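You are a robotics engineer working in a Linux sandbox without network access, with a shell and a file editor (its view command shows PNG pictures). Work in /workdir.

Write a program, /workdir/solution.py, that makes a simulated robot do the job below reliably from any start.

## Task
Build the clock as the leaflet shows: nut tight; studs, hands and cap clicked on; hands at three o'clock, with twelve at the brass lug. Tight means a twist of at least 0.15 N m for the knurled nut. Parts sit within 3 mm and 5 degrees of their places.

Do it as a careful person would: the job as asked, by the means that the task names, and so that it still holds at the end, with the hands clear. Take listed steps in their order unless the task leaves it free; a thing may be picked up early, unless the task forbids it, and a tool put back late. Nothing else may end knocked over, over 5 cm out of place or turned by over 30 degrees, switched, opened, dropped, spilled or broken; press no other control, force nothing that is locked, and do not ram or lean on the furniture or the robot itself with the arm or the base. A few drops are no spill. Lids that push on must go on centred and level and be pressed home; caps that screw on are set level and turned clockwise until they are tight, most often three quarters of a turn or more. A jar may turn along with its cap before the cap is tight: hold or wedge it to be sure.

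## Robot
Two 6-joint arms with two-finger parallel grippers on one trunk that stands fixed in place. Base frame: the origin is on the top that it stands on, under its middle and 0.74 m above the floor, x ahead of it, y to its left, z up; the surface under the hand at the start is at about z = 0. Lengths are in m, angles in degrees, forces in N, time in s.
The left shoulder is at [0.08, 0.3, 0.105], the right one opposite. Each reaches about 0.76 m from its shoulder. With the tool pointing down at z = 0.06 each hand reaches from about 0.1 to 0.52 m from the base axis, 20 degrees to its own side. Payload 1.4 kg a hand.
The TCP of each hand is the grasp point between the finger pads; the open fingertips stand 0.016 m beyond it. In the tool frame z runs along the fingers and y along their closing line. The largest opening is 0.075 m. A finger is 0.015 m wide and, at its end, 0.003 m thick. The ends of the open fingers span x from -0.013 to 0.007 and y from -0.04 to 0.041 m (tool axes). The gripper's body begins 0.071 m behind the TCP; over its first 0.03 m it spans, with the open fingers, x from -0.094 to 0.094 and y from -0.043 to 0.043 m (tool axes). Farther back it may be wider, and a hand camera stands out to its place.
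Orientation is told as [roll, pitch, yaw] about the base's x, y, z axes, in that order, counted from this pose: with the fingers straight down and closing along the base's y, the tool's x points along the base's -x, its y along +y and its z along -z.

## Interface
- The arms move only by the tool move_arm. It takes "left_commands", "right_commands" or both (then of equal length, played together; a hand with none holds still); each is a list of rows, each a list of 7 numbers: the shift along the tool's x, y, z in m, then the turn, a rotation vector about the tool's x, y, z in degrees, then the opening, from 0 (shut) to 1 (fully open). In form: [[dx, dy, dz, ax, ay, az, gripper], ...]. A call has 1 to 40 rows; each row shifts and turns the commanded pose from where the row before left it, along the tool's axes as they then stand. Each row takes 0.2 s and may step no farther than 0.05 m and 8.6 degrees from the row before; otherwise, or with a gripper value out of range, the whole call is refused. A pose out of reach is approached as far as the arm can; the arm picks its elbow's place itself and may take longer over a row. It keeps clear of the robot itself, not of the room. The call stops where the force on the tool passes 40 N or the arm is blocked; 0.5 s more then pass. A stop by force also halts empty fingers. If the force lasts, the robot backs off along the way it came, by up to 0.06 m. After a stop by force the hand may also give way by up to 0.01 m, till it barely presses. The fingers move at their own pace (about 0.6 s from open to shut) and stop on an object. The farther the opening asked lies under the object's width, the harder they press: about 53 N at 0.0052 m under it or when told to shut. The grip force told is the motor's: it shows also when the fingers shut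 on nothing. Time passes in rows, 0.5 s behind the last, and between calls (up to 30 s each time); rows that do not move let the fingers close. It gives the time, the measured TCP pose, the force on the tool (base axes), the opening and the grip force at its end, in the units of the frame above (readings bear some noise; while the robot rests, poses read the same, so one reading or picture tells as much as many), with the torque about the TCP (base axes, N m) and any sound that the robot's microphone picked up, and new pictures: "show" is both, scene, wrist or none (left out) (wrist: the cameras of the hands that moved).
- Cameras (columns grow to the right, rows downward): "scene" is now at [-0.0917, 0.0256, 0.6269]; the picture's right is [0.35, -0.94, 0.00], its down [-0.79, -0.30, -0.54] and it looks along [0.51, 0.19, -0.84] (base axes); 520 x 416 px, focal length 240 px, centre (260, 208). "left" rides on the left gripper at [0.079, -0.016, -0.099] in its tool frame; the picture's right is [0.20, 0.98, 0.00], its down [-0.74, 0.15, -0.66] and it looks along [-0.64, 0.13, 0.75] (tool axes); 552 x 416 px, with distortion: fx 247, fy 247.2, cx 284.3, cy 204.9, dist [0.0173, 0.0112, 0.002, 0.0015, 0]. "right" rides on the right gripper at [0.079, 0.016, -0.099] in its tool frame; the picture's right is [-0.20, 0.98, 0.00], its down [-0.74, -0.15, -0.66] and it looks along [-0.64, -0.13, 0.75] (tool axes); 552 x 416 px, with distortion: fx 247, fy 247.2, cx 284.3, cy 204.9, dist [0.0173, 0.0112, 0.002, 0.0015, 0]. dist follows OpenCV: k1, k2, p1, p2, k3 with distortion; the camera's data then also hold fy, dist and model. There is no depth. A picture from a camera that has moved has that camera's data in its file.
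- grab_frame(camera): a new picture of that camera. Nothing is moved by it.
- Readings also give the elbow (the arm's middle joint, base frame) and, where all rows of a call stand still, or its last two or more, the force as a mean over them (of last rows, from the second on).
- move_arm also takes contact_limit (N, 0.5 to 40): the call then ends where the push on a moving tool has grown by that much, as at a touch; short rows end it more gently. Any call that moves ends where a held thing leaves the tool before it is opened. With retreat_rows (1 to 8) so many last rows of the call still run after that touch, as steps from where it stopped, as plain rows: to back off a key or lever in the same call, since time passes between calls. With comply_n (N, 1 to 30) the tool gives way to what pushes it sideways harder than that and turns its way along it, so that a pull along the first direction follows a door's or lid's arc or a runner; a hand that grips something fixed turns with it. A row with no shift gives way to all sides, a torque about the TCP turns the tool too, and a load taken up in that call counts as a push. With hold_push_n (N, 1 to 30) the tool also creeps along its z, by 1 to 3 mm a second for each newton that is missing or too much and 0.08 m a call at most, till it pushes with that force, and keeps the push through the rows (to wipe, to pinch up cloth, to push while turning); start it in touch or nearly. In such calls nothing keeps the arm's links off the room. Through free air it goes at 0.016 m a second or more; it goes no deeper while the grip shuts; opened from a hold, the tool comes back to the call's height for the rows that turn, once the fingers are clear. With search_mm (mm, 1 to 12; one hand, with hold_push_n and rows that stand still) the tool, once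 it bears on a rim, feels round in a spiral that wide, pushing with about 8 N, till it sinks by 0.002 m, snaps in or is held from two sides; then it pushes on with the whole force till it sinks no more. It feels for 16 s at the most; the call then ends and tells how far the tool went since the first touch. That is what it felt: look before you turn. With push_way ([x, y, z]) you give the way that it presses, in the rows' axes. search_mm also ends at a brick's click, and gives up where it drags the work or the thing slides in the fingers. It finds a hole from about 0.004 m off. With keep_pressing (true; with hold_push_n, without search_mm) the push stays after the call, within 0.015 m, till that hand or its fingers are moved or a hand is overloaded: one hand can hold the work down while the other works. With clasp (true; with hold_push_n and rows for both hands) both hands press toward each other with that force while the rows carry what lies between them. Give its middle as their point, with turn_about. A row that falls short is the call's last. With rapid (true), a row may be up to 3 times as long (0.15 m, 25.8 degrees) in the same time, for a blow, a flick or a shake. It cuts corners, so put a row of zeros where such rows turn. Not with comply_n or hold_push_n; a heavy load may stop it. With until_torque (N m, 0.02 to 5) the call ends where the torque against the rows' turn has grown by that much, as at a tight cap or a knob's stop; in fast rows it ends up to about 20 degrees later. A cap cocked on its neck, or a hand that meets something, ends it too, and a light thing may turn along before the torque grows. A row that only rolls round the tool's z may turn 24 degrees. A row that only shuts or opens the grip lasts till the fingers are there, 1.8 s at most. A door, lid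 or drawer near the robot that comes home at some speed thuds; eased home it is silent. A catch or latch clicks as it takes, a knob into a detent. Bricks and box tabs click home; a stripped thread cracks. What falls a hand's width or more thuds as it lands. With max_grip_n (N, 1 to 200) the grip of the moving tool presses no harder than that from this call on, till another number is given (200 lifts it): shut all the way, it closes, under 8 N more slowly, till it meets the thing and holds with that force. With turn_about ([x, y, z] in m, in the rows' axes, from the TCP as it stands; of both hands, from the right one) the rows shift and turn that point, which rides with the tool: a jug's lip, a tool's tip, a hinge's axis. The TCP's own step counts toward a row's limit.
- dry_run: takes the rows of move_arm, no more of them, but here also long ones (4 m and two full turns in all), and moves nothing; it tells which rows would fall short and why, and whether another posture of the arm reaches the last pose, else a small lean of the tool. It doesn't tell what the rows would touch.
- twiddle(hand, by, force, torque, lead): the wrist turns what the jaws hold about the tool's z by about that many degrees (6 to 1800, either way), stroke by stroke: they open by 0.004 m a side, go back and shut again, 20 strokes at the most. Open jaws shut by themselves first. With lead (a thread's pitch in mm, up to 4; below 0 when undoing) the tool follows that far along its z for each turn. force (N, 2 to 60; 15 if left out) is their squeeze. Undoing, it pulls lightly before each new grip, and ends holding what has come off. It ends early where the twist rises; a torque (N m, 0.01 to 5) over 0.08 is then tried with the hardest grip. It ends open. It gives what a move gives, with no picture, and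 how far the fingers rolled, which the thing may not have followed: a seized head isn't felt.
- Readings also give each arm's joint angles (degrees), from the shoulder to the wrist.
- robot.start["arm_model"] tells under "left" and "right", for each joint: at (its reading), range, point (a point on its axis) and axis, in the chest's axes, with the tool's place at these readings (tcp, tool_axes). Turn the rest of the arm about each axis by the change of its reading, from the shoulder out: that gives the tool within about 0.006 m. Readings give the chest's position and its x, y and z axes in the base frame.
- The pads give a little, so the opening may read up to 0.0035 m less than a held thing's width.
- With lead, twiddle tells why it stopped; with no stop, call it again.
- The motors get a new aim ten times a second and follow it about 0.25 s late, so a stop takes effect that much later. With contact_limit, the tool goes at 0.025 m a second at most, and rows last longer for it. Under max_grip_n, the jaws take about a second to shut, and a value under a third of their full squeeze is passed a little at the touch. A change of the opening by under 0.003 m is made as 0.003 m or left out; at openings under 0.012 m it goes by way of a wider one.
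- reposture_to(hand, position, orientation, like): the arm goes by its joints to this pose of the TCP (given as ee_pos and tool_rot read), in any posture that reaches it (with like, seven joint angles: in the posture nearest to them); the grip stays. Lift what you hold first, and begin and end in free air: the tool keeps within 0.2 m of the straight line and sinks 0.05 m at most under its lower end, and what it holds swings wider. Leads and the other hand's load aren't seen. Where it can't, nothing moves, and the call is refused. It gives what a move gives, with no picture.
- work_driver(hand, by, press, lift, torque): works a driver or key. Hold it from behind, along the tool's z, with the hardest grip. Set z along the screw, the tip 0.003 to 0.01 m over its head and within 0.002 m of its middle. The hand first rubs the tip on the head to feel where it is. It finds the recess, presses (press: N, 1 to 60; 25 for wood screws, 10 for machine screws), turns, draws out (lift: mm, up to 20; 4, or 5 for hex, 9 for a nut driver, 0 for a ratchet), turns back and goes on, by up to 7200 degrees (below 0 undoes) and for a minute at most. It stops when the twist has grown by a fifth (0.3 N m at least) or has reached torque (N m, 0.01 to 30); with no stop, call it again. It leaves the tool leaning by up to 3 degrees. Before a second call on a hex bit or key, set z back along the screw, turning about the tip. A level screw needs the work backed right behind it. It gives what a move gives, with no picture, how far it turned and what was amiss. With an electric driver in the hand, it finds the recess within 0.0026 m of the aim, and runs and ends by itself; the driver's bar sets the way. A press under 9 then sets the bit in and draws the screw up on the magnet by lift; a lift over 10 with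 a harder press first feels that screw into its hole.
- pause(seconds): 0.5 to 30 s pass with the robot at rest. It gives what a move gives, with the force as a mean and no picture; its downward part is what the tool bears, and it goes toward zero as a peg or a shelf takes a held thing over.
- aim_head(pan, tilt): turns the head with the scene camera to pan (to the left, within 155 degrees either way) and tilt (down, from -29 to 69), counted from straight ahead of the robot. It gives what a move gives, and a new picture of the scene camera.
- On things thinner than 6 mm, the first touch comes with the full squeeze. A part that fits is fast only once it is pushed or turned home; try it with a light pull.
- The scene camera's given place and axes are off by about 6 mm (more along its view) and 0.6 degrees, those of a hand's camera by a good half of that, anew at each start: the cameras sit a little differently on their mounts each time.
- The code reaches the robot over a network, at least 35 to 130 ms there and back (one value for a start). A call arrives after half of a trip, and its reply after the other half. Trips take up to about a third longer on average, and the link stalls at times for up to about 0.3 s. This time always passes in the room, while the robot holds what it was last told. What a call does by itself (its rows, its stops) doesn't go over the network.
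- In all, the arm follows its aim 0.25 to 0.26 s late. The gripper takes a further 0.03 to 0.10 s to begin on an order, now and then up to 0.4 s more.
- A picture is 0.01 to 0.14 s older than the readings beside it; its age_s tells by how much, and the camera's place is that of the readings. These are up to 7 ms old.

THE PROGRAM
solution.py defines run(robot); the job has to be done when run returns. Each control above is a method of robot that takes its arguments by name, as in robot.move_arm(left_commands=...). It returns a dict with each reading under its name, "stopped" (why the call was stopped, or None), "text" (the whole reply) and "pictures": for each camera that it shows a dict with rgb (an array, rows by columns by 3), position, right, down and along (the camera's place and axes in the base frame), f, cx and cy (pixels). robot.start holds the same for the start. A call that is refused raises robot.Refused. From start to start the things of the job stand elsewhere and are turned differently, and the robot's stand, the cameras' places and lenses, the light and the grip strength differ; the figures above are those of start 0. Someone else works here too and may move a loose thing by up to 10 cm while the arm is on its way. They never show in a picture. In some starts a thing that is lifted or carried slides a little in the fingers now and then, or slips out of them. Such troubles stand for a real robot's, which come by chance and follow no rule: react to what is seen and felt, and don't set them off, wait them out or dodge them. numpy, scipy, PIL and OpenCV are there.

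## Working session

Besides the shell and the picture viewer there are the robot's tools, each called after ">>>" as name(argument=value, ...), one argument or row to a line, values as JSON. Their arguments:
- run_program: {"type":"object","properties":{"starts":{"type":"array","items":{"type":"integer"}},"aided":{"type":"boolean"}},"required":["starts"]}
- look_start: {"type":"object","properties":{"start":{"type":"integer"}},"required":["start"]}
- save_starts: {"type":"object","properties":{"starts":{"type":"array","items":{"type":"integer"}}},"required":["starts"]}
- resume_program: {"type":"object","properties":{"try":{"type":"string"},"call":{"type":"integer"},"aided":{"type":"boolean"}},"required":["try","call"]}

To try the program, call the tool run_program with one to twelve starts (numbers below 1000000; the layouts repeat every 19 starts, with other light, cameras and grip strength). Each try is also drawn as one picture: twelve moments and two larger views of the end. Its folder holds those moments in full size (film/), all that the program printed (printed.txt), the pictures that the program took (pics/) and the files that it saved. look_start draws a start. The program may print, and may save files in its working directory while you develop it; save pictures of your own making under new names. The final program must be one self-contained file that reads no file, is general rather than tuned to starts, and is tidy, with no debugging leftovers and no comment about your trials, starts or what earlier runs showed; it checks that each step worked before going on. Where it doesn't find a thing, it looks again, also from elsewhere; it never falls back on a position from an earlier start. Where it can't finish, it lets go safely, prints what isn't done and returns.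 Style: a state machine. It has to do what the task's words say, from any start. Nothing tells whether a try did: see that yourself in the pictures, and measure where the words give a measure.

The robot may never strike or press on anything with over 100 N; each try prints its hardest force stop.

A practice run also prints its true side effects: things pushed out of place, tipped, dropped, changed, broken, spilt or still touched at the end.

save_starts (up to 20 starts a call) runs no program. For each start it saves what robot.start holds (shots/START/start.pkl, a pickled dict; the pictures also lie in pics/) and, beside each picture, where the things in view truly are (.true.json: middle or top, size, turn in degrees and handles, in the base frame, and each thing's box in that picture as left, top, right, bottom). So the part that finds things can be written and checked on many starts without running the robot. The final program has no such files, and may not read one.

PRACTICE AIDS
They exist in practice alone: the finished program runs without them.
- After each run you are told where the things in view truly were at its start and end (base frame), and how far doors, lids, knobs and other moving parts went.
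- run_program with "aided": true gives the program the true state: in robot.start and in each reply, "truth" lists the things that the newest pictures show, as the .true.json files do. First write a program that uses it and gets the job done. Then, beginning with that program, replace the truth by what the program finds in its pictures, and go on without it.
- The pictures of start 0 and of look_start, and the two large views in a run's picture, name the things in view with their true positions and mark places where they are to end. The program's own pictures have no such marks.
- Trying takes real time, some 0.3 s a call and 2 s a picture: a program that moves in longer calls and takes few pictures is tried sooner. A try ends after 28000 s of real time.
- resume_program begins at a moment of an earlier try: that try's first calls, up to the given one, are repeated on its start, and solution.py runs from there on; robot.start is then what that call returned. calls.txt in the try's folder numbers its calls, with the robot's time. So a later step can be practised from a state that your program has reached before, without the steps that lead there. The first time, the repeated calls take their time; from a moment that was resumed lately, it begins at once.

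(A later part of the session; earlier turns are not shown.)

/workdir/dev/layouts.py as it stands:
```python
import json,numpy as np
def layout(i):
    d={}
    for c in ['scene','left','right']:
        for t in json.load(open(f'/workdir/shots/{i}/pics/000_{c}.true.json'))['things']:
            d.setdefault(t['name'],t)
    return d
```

```bash
cd /workdir; cut -c1-250 runs/011_start11/log.txt; echo; cut -c1-250 runs/011_start15/log.txt; cd dev; python - <<'E'
from layouts import layout
for i in range(19):
    d=layout(i); t=d.get('clock leaflet'); print(i,d['clock case']['centre'][:2],t and (t['centre'],t['yaw'],t['size']))
E
```

```text
[5] mark right board 0.91 [ 4.54 -3.66  2.65 -2.22 -0.11  0.73]
[7] mark right board 0.87 [ 0.57  0.84 -0.1   0.08 -0.53  0.02]
[9] mark right board 0.96 [ 1.08  0.73 -0.85  0.34 -0.02 -0.34]
[11] mark right board 0.88 [-0.39 -0.47  0.22  0.1  -0.08 -0.03]
[14] mark left case 0.82 [  1.17 -11.33   0.75  -2.39  -1.86   2.39]
[16] mark left case 0.80 [ 1.74  1.51 -0.26 -0.02 -0.1   0.25]
[18] mark left case 0.82 [-0.58  1.63 -0.2   1.05 -0.37  0.22]
[20] mark left case 0.82 [ 0.82  0.37 -0.47 -0.08 -0.14  0.11]
[20] errors [ 0.02  0.22 -0.2   2.57  1.1  -2.21 -0.05  0.1   0.42  1.54  2.28  1.61 -0.29  0.22 -0.28]
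[20] errors [-0.01  0.13  0.1  -2.    0.23 -0.53 -0.05 -0.12 -2.45 -1.7  -2.43 -0.88  0.24 -0.25 -0.03]
[20] spot 0.23 0.06 0.07
[20] plan 28 -30 -90
[24] movement 0.93 [497.6   8.9  -0.4] [  0.1   0.  116. ] [([0.5, 0.004, 0.027], 25.0, 0, [0.0, 0.053])]
[27] grip right tip [498.2   8.7  19.4] F [-0.3, -0.6, -0.1] T [0.02, 0.01, -0.02] open 8.3 54.40
[31] touch right tip [226.6  60.5  22.6] F [1.3, 0.4, 3.5] T [-0.11, -0.09, -0.01] open 8.3 54.20
[38] movement 0.96 [228.2  52.7   0. ] [ -0.    0.  -94.4] [([0.228, 0.061, 0.027], 175.0, 0, [0.0, 0.053])]
[42] grip left tip [228.4  57.2   3.3] F [0.8, -0.4, -0.4] T [-0.01, 0.0, 0.01] open 55.1 53.80
[43] 0.94 [-4.   0.2 18.4] [-179.9    0.3  179.7]
[47] 0.86 [ 0.14 -0.05 -0.08  0.   -0.05 -0.11]
[47] case 0.82 [ 0.45 -0.01 -0.14 -0.04  0.01  0.04]
[52] peck [0. 0.] [ 0.  -0.1 10.6] [-0.1 -0.1  0.2] -> [ 0.  -0.1  0.8] [-0.1 -0.1  0.2]
[53] [ 0.3 -0.1 -0.6] [-0.2 -0.3  0.2]
[56] [([0.333, 0.15, 0.037], -90.0, 0, [0.01, 0.063])] [([0.357, 0.15, 0.021], -90.0, 0, [0.0, 0.041])]
[56] === checkpoint movement in
[59] face 0.98 [386.6 368.5  29.8] [ 0.   0.  -8.7] [([0.387, 0.367, 0.034], -99.0, 0, [0.03, 0.038])]
[59] === checkpoint face seen
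[59] plans [(13, 'right', 1, np.float64(20.0), np.float64(12.0), np.float64(29.0)), (18, 'right', 1, np.float64(25.0), np.float64(17.0), np.float64(34.0)), (27, 'right', -1, np.float64(35.0), np.float64(26.0), np.float64(44.0)), (27, 'right', -1, np.
[64] at rim right tip [322.8 344.8  31.7] F [-0.8, -2.3, 0.3] T [0.03, -0.01, -0.02] open 32.5 0.00
[64] [-0.48 -0.33 -0.95 -0.19  0.19  0.2 ]
[67] lifted right tip [327.7 346.6  90.5] F [-0.5, 0.6, -1.7] T [-0.03, 0.1, -0.01] open 7.5 54.00
[68] [([0.391, 0.369, 0.069], -99.0, 14, [0.036, 0.102])] [([0.388, 0.368, 0.015], -119.0, 0, [0.0, 0.03])]
[70] hover right tip [279.6 114.2  84.2] F [0.6, 1.8, -2.7] T [-0.06, 0.07, -0.02] open 7.3 54.50
[72] face 0.92 [ 6.15  3.22 -1.06 -0.19  0.14  0.5 ] [341.9 148.6  67.7] [-6.5  7.1  0.8] [([0.341, 0.152, 0.072], -89.0, 10, [0.049, 0.096])]
[72] === checkpoint face held
[76] face 0.90 [ 2.04 -0.97  0.93  0.12 -0.08 -0.09] [ 2.2 -2.6 66.3] [-3.5  5.4 -0.3] [([0.339, 0.149, 0.071], -90.0, 6, [0.054, 0.088])]
[78] face 0.91 [ 0.44 -0.31 -0.01  0.    0.17 -0.12] [ 0.  -1.8 62.6] [-3.7  5.5 -0.4] [([0.337, 0.15, 0.067], -90.0, 6, [0.05, 0.085])]
[80] face 0.92 [ 0.17  0.35  0.13 -0.05 -0.1   0.12] [-0.1  0.1 56.5] [-3.1  5.4 -0.1] [([0.337, 0.151, 0.061], -90.0, 6, [0.045, 0.078])]
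[82] [ 0.4  0.3 45.8] [-2.9  5.3 -0.1]
[83] [([0.337, 0.152, 0.05], -90.0, 6, [0.035, 0.066])]
[83] === checkpoint face on sleeve
[85] [([0.337, 0.151, 0.04], -90.0, 8, [0.019, 0.061])]
[87] [([0.336, 0.149, 0.03], -90.0, 0, [0.026, 0.034])]
[88] === checkpoint face released

[5] mark right board 0.99 [ 0.43  2.03  4.13  0.84 -0.12 -1.26]
[7] mark right board 0.82 [ 0.49  2.32  1.61 -0.2  -0.51  0.09]
[9] mark right board 0.94 [ 0.66  0.12 -2.07  0.7  -0.13 -0.46]
[11] mark right board 0.94 [-0.53 -0.82 -0.61  0.01  0.03  0.08]
[14] mark left case 0.84 [  3.32 -14.82   2.23  -2.32  -3.45  -1.03]
[16] mark left case 0.78 [ 1.25 -0.54 -0.13 -0.28 -0.14  0.22]
[18] mark left case 0.79 [ 1.38 -1.14  0.27 -0.21 -0.23 -0.11]
[20] mark left case 0.84 [-0.01  0.53 -0.3  -0.04 -0.05  0.17]
[20] errors [-0.    0.35  0.56  3.51  0.06  0.7   0.02  0.05 -1.62  3.38 -2.38 -2.62 -0.   -0.13 -0.03]
[20] errors [-0.06 -0.03  0.46 -0.15 -1.25 -1.22  0.04  0.13 -3.89  0.57 -2.16  2.57  0.46  0.07 -0.14]
[20] spot 0.15 0.13 0.07
[20] plan 0 60 0
[24] movement 0.69 [ 161.7 -225.8   -0.8] [  0.    0.  105.4] [([0.163, -0.226, 0.027], 16.0, 0, [0.0, 0.053])]
[27] grip right tip [ 162.4 -225.3   19.7] F [-1.2, -0.1, 2.5] T [0.06, 0.09, -0.01] open 8.5 60.40
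[31] touch right tip [145.  130.4  25.9] F [1.0, -0.1, 2.7] T [0.05, 0.04, -0.02] open 8.5 59.90
[38] movement 0.95 [148.5 127.8   0.2] [-0.   0.1  0.5] [([0.144, 0.13, 0.027], -89.0, 0, [0.0, 0.053])]
[42] grip left tip [144.4 127.4   5.1] F [-0.2, 0.1, 0.9] T [0.02, -0.04, 0.02] open 55.1 59.80
[43] 0.94 [-3.4  0.1 19.6] [179.8   0.1 179.9]
[47] 0.84 [-0.06 -0.16  0.02 -0.13  0.15 -0.1 ]
[47] case 0.83 [-0.5   0.05 -0.32 -0.02  0.02  0.04]
[52] peck [0. 0.] [-0.4  0.2 11.2] [0.1 0.1 0.2] -> [-0.9  0.   7.3] [-0.  -0.  -0.2]
[54] peck [-0.37  0.33] [-3.5  1.7  8.7] [ 0.3  0.6 -0.1] -> [-0.3 -0.   7.4] [-0.1 -0.  -0.1]
[56] peck [ 0.06 -0.7 ] [ 0.6 -0.2 11.1] [-0.1 -0.   0. ] -> [ 1.3 -1.8  7.5] [-0.3 -0.2 -0.2]
[58] peck [0.52 0.68] [-1.   1.   9.1] [ 0.   0.4 -0.1] -> [ 1.9 -0.7  7.4] [-0.4 -0.4 -0.1]
[60] peck [-0.97 -0.17] [-0.5 -0.6 10.7] [-0.  -0.  -0.1] -> [ 0.7 -1.5  7.4] [-0.3 -0.4 -0.1]
[62] peck [ 0.93 -0.59] [ 1.6 -1.5 12.4] [-0.2 -0.2  0. ] -> [ 2.1 -1.8  7.4] [-0.4 -0.5  0. ]
[64] peck [-0.32  1.17] [-1.   1.4  9.8] [-0.1  0.2 -0.1] -> [0.6 0.1 2.7] [-0.5 -0.4 -0.1]
[65] [ 0.8 -0.1 -0.9] [-0.4 -0.3 -0.1]
[68] [([0.283, 0.15, 0.037], -90.0, 0, [0.01, 0.063])] [([0.307, 0.15, 0.021], -90.0, 0, [0.0, 0.041])]
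[68] === checkpoint movement in
[71] face 0.96 [282.3 366.5  28.9] [ -0.    0.  -13.7] [([0.283, 0.364, 0.034], -103.0, 0, [0.03, 0.038])]
[71] === checkpoint face seen
[71] plans [(27, 'right', 1, np.float64(105.0), np.float64(26.0), np.float64(119.0)), (31, 'right', -1, np.float64(75.0), np.float64(30.0), np.float64(89.0)), (31, 'right', -1, np.float64(85.0), np.float64(30.0), np.float64(99.0)), (31, 'right', 1, n
[76] at rim right tip [299.4 300.7  31.6] F [-0.8, -0.6, 0.2] T [0.02, -0.01, 0.02] open 31.8 0.10
[76] [ 0.47  0.11 -1.23 -0.38  0.1  -0.28]
[79] lifted right tip [297.2 307.  100.8] F [-5.1, -6.1, -2.3] T [-0.08, -0.03, 0.03] open 7.4 59.70
[80] [([0.282, 0.366, 0.062], -107.0, 28, [0.004, 0.119])] [([0.285, 0.359, 0.015], -122.0, 0, [0.0, 0.03])]
[82] hover right tip [319.2  92.9  89.2] F [0.7, 0.8, -1.2] T [-0.1, -0.08, -0.02] open 7.4 59.80
[84] face 0.91 [-3.09  2.17 -1.58  0.96 -1.41 -0.42] [286.3 152.1  73.2] [-6.9 -5.2 -1.1] [([0.285, 0.154, 0.078], -91.0, 9, [0.056, 0.1])]
[84] === checkpoint face held
[88] face 0.89 [ 0.52 -0.48  0.39 -0.02 -0.02  0.02] [ 1.5  0.5 69.8] [-5.6 -3.5  0.1] [([0.287, 0.151, 0.074], -90.0, 7, [0.056, 0.092])]
[90] face 0.94 [-0.53  0.22 -0.03 -0.01  0.09 -0.08] [-1.5 -1.2 61.5] [-5.8 -2.3 -0.3] [([0.284, 0.149, 0.066], -90.0, 6, [0.05, 0.083])]
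[92] face 0.93 [ 0.27 -0.45  0.11  0.05 -0.03  0.07] [-0.2 -0.5 56.6] [-5.6 -2.7 -0.1] [([0.285, 0.15, 0.061], -90.0, 6, [0.044, 0.078])]
[94] [ 1.5  1.1 46.1] [-5.2 -3.2 -0. ]
[95] [([0.288, 0.152, 0.051], -90.0, 6, [0.034, 0.068])]
[95] === checkpoint face on sleeve
[97] [([0.287, 0.15, 0.039], -90.0, 7, [0.02, 0.057])]
[99] [([0.288, 0.149, 0.03], -90.0, 0, [0.026, 0.034])]
[100] === checkpoint face released
0 [0.307, 0.15] ([0.614, 0.157, 0.133], -88.0, [0.42, 0.193, 0.265])
1 [0.357, 0.15] ([0.676, 0.197, 0.133], -91.0, [0.42, 0.193, 0.265])
2 [0.357, 0.15] ([0.621, 0.205, 0.133], -81.0, [0.42, 0.193, 0.265])
3 [0.357, 0.1] ([0.649, 0.026, 0.133], -91.0, [0.42, 0.193, 0.265])
4 [0.357, 0.15] ([0.623, 0.175, 0.133], -74.0, [0.42, 0.193, 0.265])
5 [0.357, 0.15] ([0.659, 0.202, 0.133], -88.0, [0.42, 0.193, 0.265])
6 [0.357, 0.15] ([0.617, 0.073, 0.133], -90.0, [0.42, 0.193, 0.265])
7 [0.307, 0.05] ([0.529, 0.122, 0.133], -90.0, [0.42, 0.193, 0.265])
8 [0.307, 0.1] ([0.569, 0.187, 0.133], -102.0, [0.42, 0.193, 0.265])
9 [0.357, 0.15] ([0.651, 0.251, 0.133], -98.0, [0.42, 0.193, 0.265])
10 [0.357, 0.1] ([0.615, 0.147, 0.133], -79.0, [0.42, 0.193, 0.265])
11 [0.357, 0.15] ([0.67, 0.08, 0.133], -93.0, [0.42, 0.193, 0.265])
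12 [0.357, 0.15] ([0.628, 0.201, 0.133], -86.0, [0.42, 0.193, 0.265])
13 [0.357, 0.15] ([0.615, 0.265, 0.133], -89.0, [0.42, 0.193, 0.265])
14 [0.357, 0.15] ([0.666, 0.025, 0.133], -88.0, [0.42, 0.193, 0.265])
15 [0.307, 0.15] ([0.563, 0.092, 0.133], -81.0, [0.42, 0.193, 0.265])
16 [0.357, 0.15] ([0.62, 0.068, 0.133], -92.0, [0.42, 0.193, 0.265])
17 [0.357, 0.1] ([0.608, 0.203, 0.133], -102.0, [0.42, 0.193, 0.265])
18 [0.307, 0.15] ([0.582, 0.173, 0.133], -94.0, [0.42, 0.193, 0.265])
```

View /workdir/runs/011_start15/film.png

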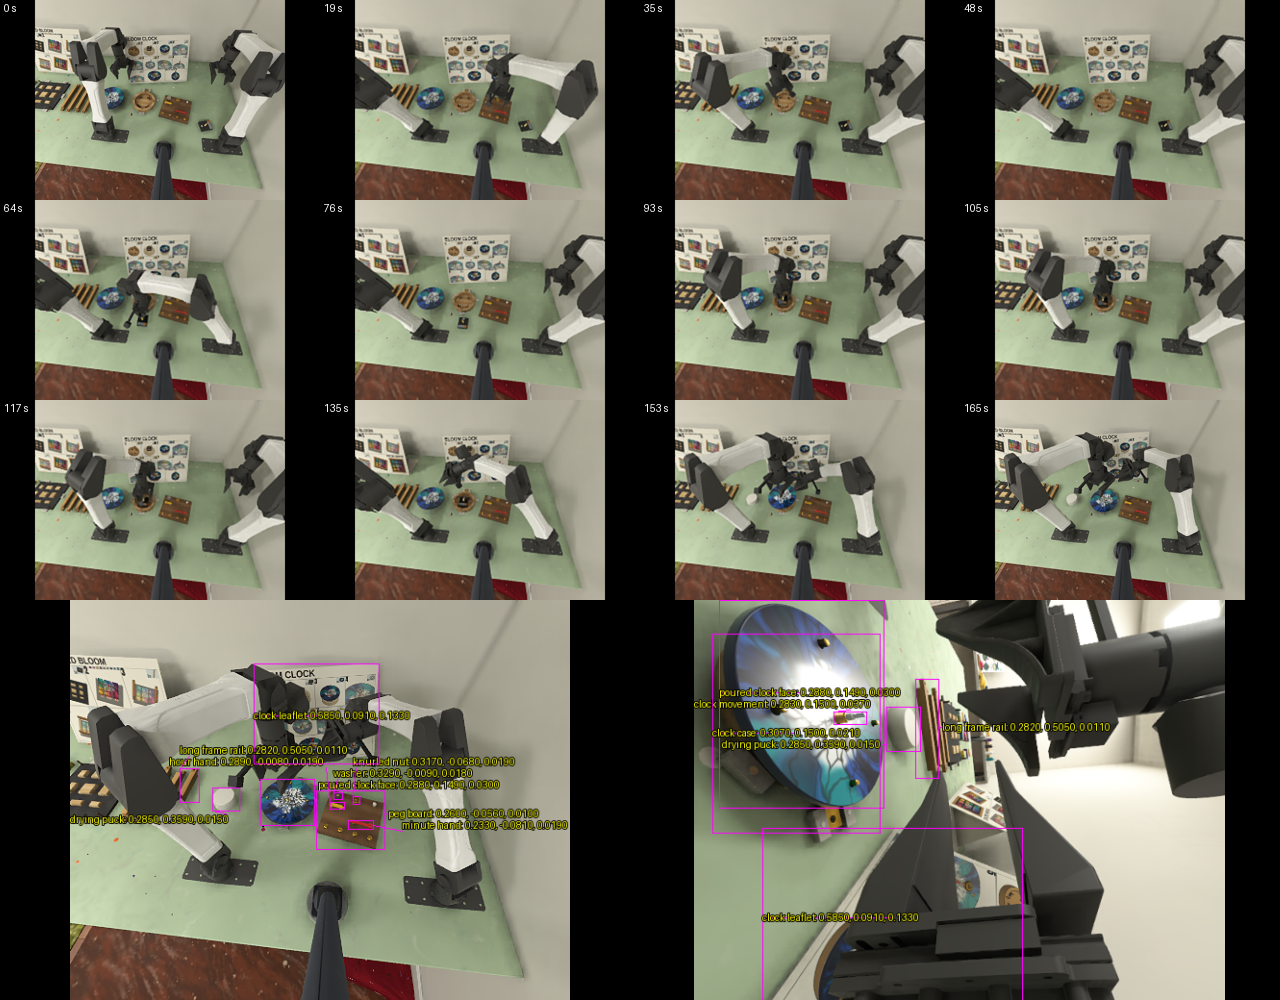

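```bash
cd /workdir && ls -la . src dev runs 2>/dev/null | head -120 && wc -l src/*.py dev/x5.py dev/rec.py
```

```text
.:
total 84
drwxr-xr-x  8 agent agent  4096 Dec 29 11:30 .
drwxr-xr-x 22 root  root   4096 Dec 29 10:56 ..
drwxr-xr-x  2 agent agent  4096 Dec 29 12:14 dev
drwxr-xr-x  2 agent agent  4096 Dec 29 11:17 pics
drwxr-xr-x 19 agent agent  4096 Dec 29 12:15 runs
drwxr-xr-x 21 agent agent  4096 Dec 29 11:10 shots
-rw-r--r--  1 agent agent 50694 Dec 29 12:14 solution.py
drwxr-xr-x  2 agent agent  4096 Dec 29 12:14 src
drwxr-xr-x  3 agent agent  4096 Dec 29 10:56 start0

dev:
total 204
drwxr-xr-x 2 agent agent  4096 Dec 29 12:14 .
drwxr-xr-x 8 agent agent  4096 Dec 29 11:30 ..
-rw-r--r-- 1 agent agent  5283 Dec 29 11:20 base.py
-rw-r--r-- 1 agent agent 24931 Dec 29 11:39 board.pkl
-rwxr-xr-x 1 agent agent   195 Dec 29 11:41 build.sh
-rw-r--r-- 1 agent agent 40732 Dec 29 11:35 case.pkl
-rw-r--r-- 1 agent agent  6611 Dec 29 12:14 core.py
-rw-r--r-- 1 agent agent   228 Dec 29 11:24 layouts.py
-rw-r--r-- 1 agent agent  1092 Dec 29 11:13 mont.py
-rw-r--r-- 1 agent agent  4288 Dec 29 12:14 rec.py
-rw-r--r-- 1 agent agent   538 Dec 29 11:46 show.py
-rw-r--r-- 1 agent agent  1341 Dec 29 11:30 t1.py
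-rw-r--r-- 1 agent agent   401 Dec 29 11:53 t10.py
-rw-r--r-- 1 agent agent  2599 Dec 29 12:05 t11.py
-rw-r--r-- 1 agent agent   745 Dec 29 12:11 t12.py
-rw-r--r-- 1 agent agent  1813 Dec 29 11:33 t2.py
-rw-r--r-- 1 agent agent  1338 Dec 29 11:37 t3.py
-rw-r--r-- 1 agent agent   486 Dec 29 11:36 t4.py
-rw-r--r-- 1 agent agent  1678 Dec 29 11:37 t5.py
-rw-r--r-- 1 agent agent  2103 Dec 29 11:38 t6.py
-rw-r--r-- 1 agent agent  2576 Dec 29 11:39 t7.py
-rw-r--r-- 1 agent agent   917 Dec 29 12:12 t8.py
-rw-r--r-- 1 agent agent  1487 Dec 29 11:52 t9.py
-rw-r--r-- 1 agent agent  3289 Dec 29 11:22 vis0.py
-rw-r--r-- 1 agent agent  1691 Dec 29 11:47 x1.py
-rw-r--r-- 1 agent agent  1445 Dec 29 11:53 x2.py
-rw-r--r-- 1 agent agent  1160 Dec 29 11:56 x3.py
-rw-r--r-- 1 agent agent   990 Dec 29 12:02 x4.py
-rw-r--r-- 1 agent agent  8303 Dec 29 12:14 x5.py
-rw-r--r-- 1 agent agent  5964 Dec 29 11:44 xcommon.py

runs:
total 76
drwxr-xr-x 19 agent agent 4096 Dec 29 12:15 .
drwxr-xr-x  8 agent agent 4096 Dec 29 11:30 ..
drwxr-xr-x  3 agent agent 4096 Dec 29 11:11 002_start7
drwxr-xr-x  4 agent agent 4096 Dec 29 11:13 003_start0
drwxr-xr-x  4 agent agent 4096 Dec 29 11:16 004_start0
drwxr-xr-x  4 agent agent 4096 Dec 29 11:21 005_start0
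drwxr-xr-x  4 agent agent 4096 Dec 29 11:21 005_start1
drwxr-xr-x  4 agent agent 4096 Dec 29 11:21 005_start13
drwxr-xr-x  4 agent agent 4096 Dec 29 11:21 005_start3
drwxr-xr-x  4 agent agent 4096 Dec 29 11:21 005_start7
drwxr-xr-x  4 agent agent 4096 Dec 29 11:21 005_start9
drwxr-xr-x  4 agent agent 4096 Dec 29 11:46 006_start13
drwxr-xr-x  4 agent agent 4096 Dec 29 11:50 007_start11
drwxr-xr-x  4 agent agent 4096 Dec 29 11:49 007_start15
drwxr-xr-x  4 agent agent 4096 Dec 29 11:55 008_start11
drwxr-xr-x  4 agent agent 4096 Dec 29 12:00 009_start11
drwxr-xr-x  4 agent agent 4096 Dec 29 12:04 010_start11
drwxr-xr-x  4 agent agent 4096 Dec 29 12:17 011_start11
drwxr-xr-x  4 agent agent 4096 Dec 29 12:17 011_start15

src:
total 56
drwxr-xr-x 2 agent agent  4096 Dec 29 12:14 .
drwxr-xr-x 8 agent agent  4096 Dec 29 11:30 ..
-rw-r--r-- 1 agent agent  1567 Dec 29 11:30 a_geom.py
-rw-r--r-- 1 agent agent 10132 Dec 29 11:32 b_vision.py
-rw-r--r-- 1 agent agent  5021 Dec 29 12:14 c_models.py
-rw-r--r-- 1 agent agent 13582 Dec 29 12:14 d_arm.py
-rw-r--r-- 1 agent agent  7801 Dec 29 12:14 e_rig.py
   71 src/a_geom.py
  199 src/b_vision.py
  105 src/c_models.py
  286 src/d_arm.py
  156 src/e_rig.py
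  105 dev/x5.py
   73 dev/rec.py
  995 total
```

```bash
cd /workdir && cat src/a_geom.py src/b_vision.py src/c_models.py
```

```text
from collections import namedtuple

import cv2
import numpy as np
from scipy.optimize import least_squares
from scipy.spatial.transform import Rotation

MM = 0.001
DEG = np.pi / 180
TOOL_DOWN = np.diag([-1.0, 1.0, -1.0])


# ---------------------------------------------------------------- geometry

def rotation(vector):
    return cv2.Rodrigues(np.asarray(vector, float))[0]


def rotation_vector(matrix):
    return Rotation.from_matrix(matrix[:3, :3]).as_rotvec()


def frame(place=(0, 0, 0), axes=np.eye(3)):
    pose = np.eye(4)
    pose[:3, :3], pose[:3, 3] = axes, place
    return pose


def shift(x=0.0, y=0.0, z=0.0):
    return frame((x, y, z))


def turn(x=0.0, y=0.0, z=0.0):
    return frame(axes=rotation((x, y, z)))


def inverse(pose):
    return frame(-pose[:3, :3].T @ pose[:3, 3], pose[:3, :3].T)


def carry(pose, points):
    return np.asarray(points, float) @ pose[:3, :3].T + pose[:3, 3]


def nudge(pose, step):
    """The pose shifted by step[:3] and turned by step[3:], both in its own axes."""
    return pose @ frame(step[:3], rotation(step[3:]))


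def difference(start, end):
    """The step that nudges start to end."""
    between = inverse(start) @ end
    return np.r_[between[:3, 3], rotation_vector(between)]


def heading(pose):
    return np.arctan2(pose[1, 0], pose[0, 0])


def wrap(angle, period=2 * np.pi):
    return (angle + period / 2) % period - period / 2


def norm(vector):
    return float(np.linalg.norm(vector))


def square_up(columns):
    u, _, vt = np.linalg.svd(np.array(columns, float).T)
    return u @ vt


# ---------------------------------------------------------------- pictures

class Picture:
    """One camera picture, colour-balanced on the green table top, with its lens and pose."""

    def __init__(self, data):
        self.pose = frame(data['position'], square_up([data['right'], data['down'], data['along']]))
        self.focal = np.array([data['f'], data.get('fy', data['f'])], float)
        self.middle = np.array([data['cx'], data['cy']]) - 0.5
        self.lens = np.array(data.get('dist', [0] * 5), float)
        raw = np.asarray(data['rgb'], np.float32)
        self.height, self.width = raw.shape[:2]
        self.rgb = cv2.GaussianBlur(raw * self._balance(raw), (0, 0), 0.6)
        self.cover = []
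        self._slopes = None

    @staticmethod
    def _balance(raw):
        pixels = cv2.blur(raw, (5, 5))[::4, ::4].reshape(-1, 3) + 1
        tint = np.log(pixels[:, [0, 2]] / pixels[:, [1]])
        green = (pixels[:, 1] > 45) & (tint.sum(1) < -0.25) & (tint.max(1) < 0.02) & (tint.min(1) > -0.55)
        if green.sum() < 200:
            return np.ones(3, np.float32)
        return (PAINT['table'] / np.median(pixels[green] / pixels[green][:, [1]], 0)
                / np.percentile(pixels[green, 1], 70)).astype(np.float32)

    def project(self, points):
        local = (np.asarray(points, float) - self.pose[:3, 3]) @ self.pose[:3, :3]
        x, y = np.moveaxis(local[..., :2] / np.maximum(local[..., 2:], 0.005), -1, 0)
        k1, k2, p1, p2, k3 = self.lens
        r2 = np.minimum(x * x + y * y, 4)
        gain = 1 + r2 * (k1 + r2 * (k2 + r2 * k3))
        return np.stack([x * gain + 2 * p1 * x * y + p2 * (r2 + 2 * x * x),
                         y * gain + 2 * p2 * x * y + p1 * (r2 + 2 * y * y)], -1) * self.focal + self.middle

    def on_plane(self, pixels, z):
        """Where the rays through these pixels meet the level plane at height z."""
        flat = (np.asarray(pixels, float).reshape(-1, 1, 2) - self.middle) / self.focal
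        flat = cv2.undistortPoints(flat, np.eye(3), self.lens).reshape(-1, 2)
        rays = np.c_[flat, np.ones(len(flat))] @ self.pose[:3, :3].T
        return self.pose[:3, 3] + rays * ((z - self.pose[2, 3]) / np.minimum(rays[:, 2:], -1e-3))

    def inside(self, pixels, border=3):
        return ((pixels >= border) & (pixels < [self.width - border, self.height - border])).all(-1)

    def sample(self, pixels, image=None):
        grid = pixels.astype(np.float32)
        return cv2.remap(self.rgb if image is None else image, grid[..., 0], grid[..., 1],
                         cv2.INTER_LINEAR, borderMode=cv2.BORDER_REPLICATE)

    def slopes(self):
        """Colour gradients along columns and rows, relative to the local brightness."""
        if self._slopes is None:
            soft = cv2.GaussianBlur(self.rgb, (0, 0), 1.2)
            level = soft.mean(2, keepdims=True) + 8
            self._slopes = np.dstack([np.gradient(soft, axis=1), np.gradient(soft, axis=0)]) / level
        return self._slopes


# ---------------------------------------------------------------- fitting models to pictures

Solid = namedtuple('Solid', 'corners paint traced', defaults=(True,))
Edges = namedtuple('Edges', 'points pixels normals probes paints')
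Fit = namedtuple('Fit', 'pose quality count weight')


def fill(mask, outline, value):
    cv2.fillPoly(mask, [np.round(np.clip(outline, -3000, 3000) * 16).astype(np.int32)], value, shift=4)


def silhouette(picture, points, flat=False):
    """The outline of a convex solid or of a flat polygon, as indices and as pixels."""
    pixels = picture.project(points)
    if flat:
        order = np.arange(len(pixels))[::1 if cv2.contourArea(pixels.astype(np.float32), True) > 0 else -1]
    else:
        order = cv2.convexHull(pixels.astype(np.float32), returnPoints=False)[:, 0]
    return order, pixels[order]


def cover_mask(picture):
    """Pixels that the gripper hides, or may hide."""
    mask = np.zeros((picture.height, picture.width), np.uint8)
    for points in picture.cover:
        fill(mask, silhouette(picture, points)[1], 1)
    return cv2.dilate(mask, np.ones((7, 7), np.uint8)) > 0


def colour_probe(inner, outer):
    """Weights on R, G, B that give about 1 for the step between two paints, whatever the light."""
    lighter = np.clip(np.log(inner.sum() / outer.sum()), -1, 1)
    probe = inner / norm(inner) - outer / norm(outer) + 0.12 * lighter
    return probe * ((inner + outer).mean() / 2 + 8) / (probe @ (inner - outer))


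def visible_edges(picture, solids, pose, ground='table', spacing=2.0):
    """Points on the outlines of convex solids, painted in their order, with the colour step at each."""
    labels = np.zeros((picture.height, picture.width), np.uint8)
    outlines = []
    for number, solid in enumerate(solids, 1):
        order, outline = silhouette(picture, carry(pose, solid.corners), np.ptp(solid.corners[:, 2]) == 0)
        fill(labels, outline, number)
        outlines.append((solid.corners[order], outline))
    if picture.cover:
        labels[cover_mask(picture)] = 255
    paints = [ground] + [solid.paint for solid in solids]
    found = []
    for number, (solid, (corners, outline)) in enumerate(zip(solids, outlines), 1):
        if not solid.traced:
            continue
        sides = np.roll(outline, -1, 0) - outline
        lengths = np.hypot(*sides.T) + 1e-9
        ends = np.cumsum(lengths)
        along = np.arange(spacing / 2, min(ends[-1], 3000), spacing)
        side = np.searchsorted(ends, along)
        share = (1 - (ends[side] - along) / lengths[side])[:, None]
        points = corners[side] * (1 - share) + np.roll(corners, -1, 0)[side] * share
        normals = sides[side, ::-1] * [1, -1] / lengths[side, None]
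        pixels = picture.project(carry(pose, points))
        shown = picture.inside(pixels, 4)
        points, pixels, normals = points[shown], pixels[shown], normals[shown]
        inner, outer = (labels[tuple(np.round(pixels + reach * normals).astype(int).T[::-1])] for reach in (-1, 2))
        for behind in np.unique(outer[(inner == number) & (outer < number)]):
            other = paints[behind]
            if other is not None and other != solid.paint:
                pick = (inner == number) & (outer == behind)
                probe = colour_probe(PAINT[solid.paint], PAINT[other])
                found.append((points[pick], pixels[pick], normals[pick], np.tile(probe, (pick.sum(), 1)),
                              np.full(pick.sum(), number - 1)))
    if not found:
        return None
    return Edges(*map(np.concatenate, zip(*found)))


def edge_offsets(picture, edges, pixels, window):
    """How far along its normal each edge lies from where it is expected, and how plain it is."""
    steps = np.arange(-2 * window - 2, 2 * window + 2.1, 0.5)
    colours = picture.sample(pixels[:, None] + steps[:, None] * edges.normals[:, None])
    profile = np.einsum('nsc,nc->ns', colours, edges.probes)
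    level = colours.mean(2)
    step = profile[:, :-4] - profile[:, 4:]
    before, here, after = step[:, :-2], step[:, 1:-1], step[:, 2:]
    strength = here / ((level[:, 1:-5] + level[:, 5:-1]) / 2 + 8)
    where = steps[3:-3] + 0.25 * (before - after) / np.minimum(before + after - 2 * here, -1e-6)
    plain = np.where((here >= before) & (here > after), np.clip(strength / 0.4, 0, 1), 0)
    best = np.argmax(plain ** 2 * np.exp(-0.5 * np.minimum((where / window) ** 2, 50)), 1)
    rows = np.arange(len(best))
    return np.clip(where[rows, best], -50, 50), plain[rows, best]


def slide(picture, edges, reach):
    """The shift in the picture, within reach pixels, that best lays the edges on it, and its score."""
    slopes = np.pad(picture.slopes(), ((reach, reach), (reach, reach), (0, 0)))
    total = np.zeros((2 * reach + 1, 2 * reach + 1), np.float32)
    chosen = np.arange(0, len(edges.pixels), 1 + len(edges.pixels) // 250)
    for i in chosen:
        column, row = np.round(edges.pixels[i]).astype(int)
        weights = -np.outer(edges.normals[i], edges.probes[i]).ravel().astype(np.float32)
        total += np.clip(slopes[row:row + 2 * reach + 1, column:column + 2 * reach + 1] @ weights / 0.14, 0, 1)
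    row, column = np.unravel_index(total.argmax(), total.shape)
    return np.array([column - reach, row - reach], float), total.max() / len(chosen)


def fit_model(picture, solids, guess, spread, reach=0, ground='table'):
    """The pose of a model, near a guess that may be off by spread (three shifts, three turns)."""
    spread = np.asarray(spread, float)
    step = np.zeros(6)

    def linearise(edges):
        pixels = picture.project(carry(nudge(guess, step * spread), edges.points))
        moved = [picture.project(carry(nudge(guess, (step + 0.01 * unit) * spread), edges.points))
                 for unit in np.eye(6)]
        return pixels, np.stack(moved, -1) / 0.01 - pixels[..., None] / 0.01

    if reach:
        edges = visible_edges(picture, solids, guess, ground)
        if edges is None:
            return Fit(guess, 0.0, 0, np.zeros((6, 6)))
        offset, _ = slide(picture, edges, reach)
        motion = linearise(edges)[1].mean(0)
        step = motion.T @ np.linalg.solve(motion @ motion.T + 0.25 * np.eye(2), offset)
    for window in (4, 3, 2, 1.5, 1, 1):
        edges = visible_edges(picture, solids, nudge(guess, step * spread), ground)
        if edges is None:
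            return Fit(guess, 0.0, 0, np.zeros((6, 6)))
        pixels, motion = linearise(edges)
        offsets, plain = edge_offsets(picture, edges, pixels, window)
        rates = np.einsum('nk,nkj->nj', edges.normals, motion)
        change = np.zeros(6)
        for _ in range(5):
            misfit = offsets - rates @ change
            weights = plain ** 2 / (1 + (misfit / (0.6 * window)) ** 2) ** 2
            weight = rates.T * weights @ rates
            change = np.linalg.solve(weight + np.eye(6), rates.T @ (weights * offsets) - step)
        step = step + change
    quality = float(np.mean(np.minimum(1.5 * plain, 1) * (np.abs(misfit) < 1.2)))
    return Fit(nudge(guess, step * spread), quality, len(plain), weight / np.outer(spread, spread))


# ---------------------------------------------------------------- what the things look like (sizes in mm)

PAINT = {name: np.array(rgb, float) for name, rgb in dict(
    table=(118, 135, 103), wood=(132, 109, 69), wall=(104, 93, 60), floor=(100, 80, 50), dark=(44, 33, 22),
    grey=(120, 122, 109), brass=(112, 85, 24), black=(42, 43, 38), blue=(28, 54, 76), hole=(30, 33, 27),
    board=(83, 65, 43), edge=(60, 56, 38), white=(155, 159, 142), steel=(85, 89, 78), red=(145, 43, 35),
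    yellow=(165, 138, 40), orange=(134, 91, 46)).items()}

FLOOR, GUIDE_TOP, RIM, FACE_TOP, PIN_TOP = 10, 19, 26, 34, 41
COLLAR_TOP, SLEEVE_TOP, SHAFT_TOP = 45, 52, 63
PINS = [(64, 0), (0, -64), (-64, 0), (0, 64)]
FINGERTIP = 15


def sheet(outline, z):
    return np.c_[outline, np.full(len(outline), z)] * MM


def prism(outline, low, high):
    return np.vstack([sheet(outline, low), sheet(outline, high)])


def ring(radius, x=0.0, y=0.0):
    angles = np.linspace(0, 2 * np.pi, 96 if radius > 20 else 32, endpoint=False)
    return np.c_[x + radius * np.cos(angles), y + radius * np.sin(angles)]


def oblong(x0, x1, y0, y1):
    return np.array([(x0, y0), (x1, y0), (x1, y1), (x0, y1)], float)


def cylinder(radius, low, high, x=0.0, y=0.0):
    return prism(ring(radius, x, y), low, high)


def domed(radius, low, shoulder, top_radius, top, x=0.0, y=0.0):
    return np.vstack([cylinder(radius, low, shoulder, x, y), sheet(ring(top_radius, x, y), top)])


def block(x0, x1, y0, y1, low, high):
    return prism(oblong(x0, x1, y0, y1), low, high)


def placed(solids, pose):
    return [solid._replace(corners=carry(pose, solid.corners)) for solid in solids]


def untraced(solids):
    return [solid._replace(traced=False) for solid in solids]


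def clock_hand(paint, length, shoulder, half_width):
    outline = np.array([(0, -half_width), (shoulder, -half_width), (length, 0), (shoulder, half_width),
                        (0, half_width)])
    return [Solid(prism(outline, 2, 4.7), paint), Solid(cylinder(8, 0, 6), paint)]


CLAMPS = ([Solid(sheet(oblong(70, 112, -13, 13), 2.5), 'brass')]
          + [Solid(sheet(oblong(84, 116, 12.8 * side, 28.8 * side), 7.5), 'grey') for side in (-1, 1)]
          + [Solid(carry(turn(z=angle * DEG), sheet(oblong(73, 89, -16, 16), 7.5)), 'grey')
             for angle in (60, 180, 300)])
TUB = [Solid(cylinder(72, 0, RIM), 'wall', False), Solid(sheet(ring(60), RIM), 'floor', False)]
GUIDES = [Solid(block(x0 * along - 4, 36.2 * along - 4, y0 * across, 32.2 * across, FLOOR + 0.6, GUIDE_TOP), 'dark')
          for along in (-1, 1) for across in (-1, 1) for x0, y0 in ((32.6, 15.2), (20.8, 28.6))]
RIM_BAND = [Solid(sheet(np.vstack([ring(72), [(72, 0), (56.7, 0)], ring(56.7)[::-1]]), RIM), 'wood')]
CASE_PINS = [Solid(domed(2.8, RIM, PIN_TOP - 0.5, 1.8, PIN_TOP + 0.5, x, y), 'brass') for x, y in PINS]
CASE = CLAMPS + TUB + GUIDES + RIM_BAND + CASE_PINS
BOARD = [Solid(block(-90, 90, -81.5, 81.5, 0, 7), 'edge', False),
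         Solid(sheet(oblong(-90, 90, -81.5, 81.5), 7), 'board')]
MOVEMENT_BOX = [Solid(block(-35.45, 27.4, -27.5, 27.5, 0.4, 16), 'black'),
                Solid(sheet(np.array([(25.7, 0), (15.2, 7.3), (15.2, -7.3)]), 16), 'white'),
                Solid(sheet(oblong(-33.6, -19.2, -12.3, 24.8), 16), 'grey'),
                Solid(sheet(oblong(-33.6, -19.2, -24.8, -12.3), 16), 'orange')]
SPINDLE = [Solid(cylinder(4.75, 16, 34.8), 'brass'), Solid(cylinder(3.25, 34.8, 41.6), 'white'),
           Solid(cylinder(2, 41.6, 52.9), 'steel')]
MOVEMENT = MOVEMENT_BOX + SPINDLE
FACE = ([Solid(cylinder(85, 0, 8), 'blue')] + [Solid(sheet(ring(3.6, x, y), 8), 'hole') for x, y in PINS]
        + [Solid(sheet(ring(20), 8), 'white', False), Solid(sheet(ring(5.3), 8), 'hole')])
WASHER = [Solid(cylinder(14, 0, 3), 'steel', False), Solid(sheet(ring(14), 3), 'grey')]
NUT = [Solid(cylinder(11.3, 0, 6), 'brass')]
STUD = [Solid(domed(6.8, 0, 8.8, 5.5, 10), 'brass')]
HOUR_HAND = clock_hand('yellow', 42, 30, 6)
MINUTE_HAND = clock_hand('red', 68, 55.5, 4.5)
CAP = [Solid(domed(6.2, 0, 6.7, 5.1, 8.3), 'white')]


def fingertips(opening):
    """The ends of both fingers, in the tool frame."""
    corners = [(6.5, 0, 13.5), (5, 0, 15), (-5.4, 0, 15), (6.5, 2.4, 13.5), (5, 2.4, 15), (-5.4, 2.4, 15),
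               (6.5, 0, -10), (-26.8, 0, -10), (5.9, 7, -10), (-26.8, 9, -10)]
    return [Solid(np.array([(x, side * (opening / 2 / MM + 0.2 + y), z) for x, y, z in corners]) * MM, 'black')
            for side in (-1, 1)]


def gripper_shape(opening, tips=True):
    """Convex pieces of the gripper, in the tool frame."""
    pieces = [block(-90, 20, -65, 65, -100, -58)]
    sections = [(-10, -28, 9), (-30, -46, 16), (-60, -60, 27)]
    for side in (-1, 1):
        for pair in zip(sections, sections[1:]):
            pieces.append(np.array([(x, side * (opening / 2 / MM + y), z) for z, far, thick in pair
                                    for x in (7, far) for y in (0, thick)]) * MM)
    return pieces + [solid.corners for solid in fingertips(opening) if tips]
```

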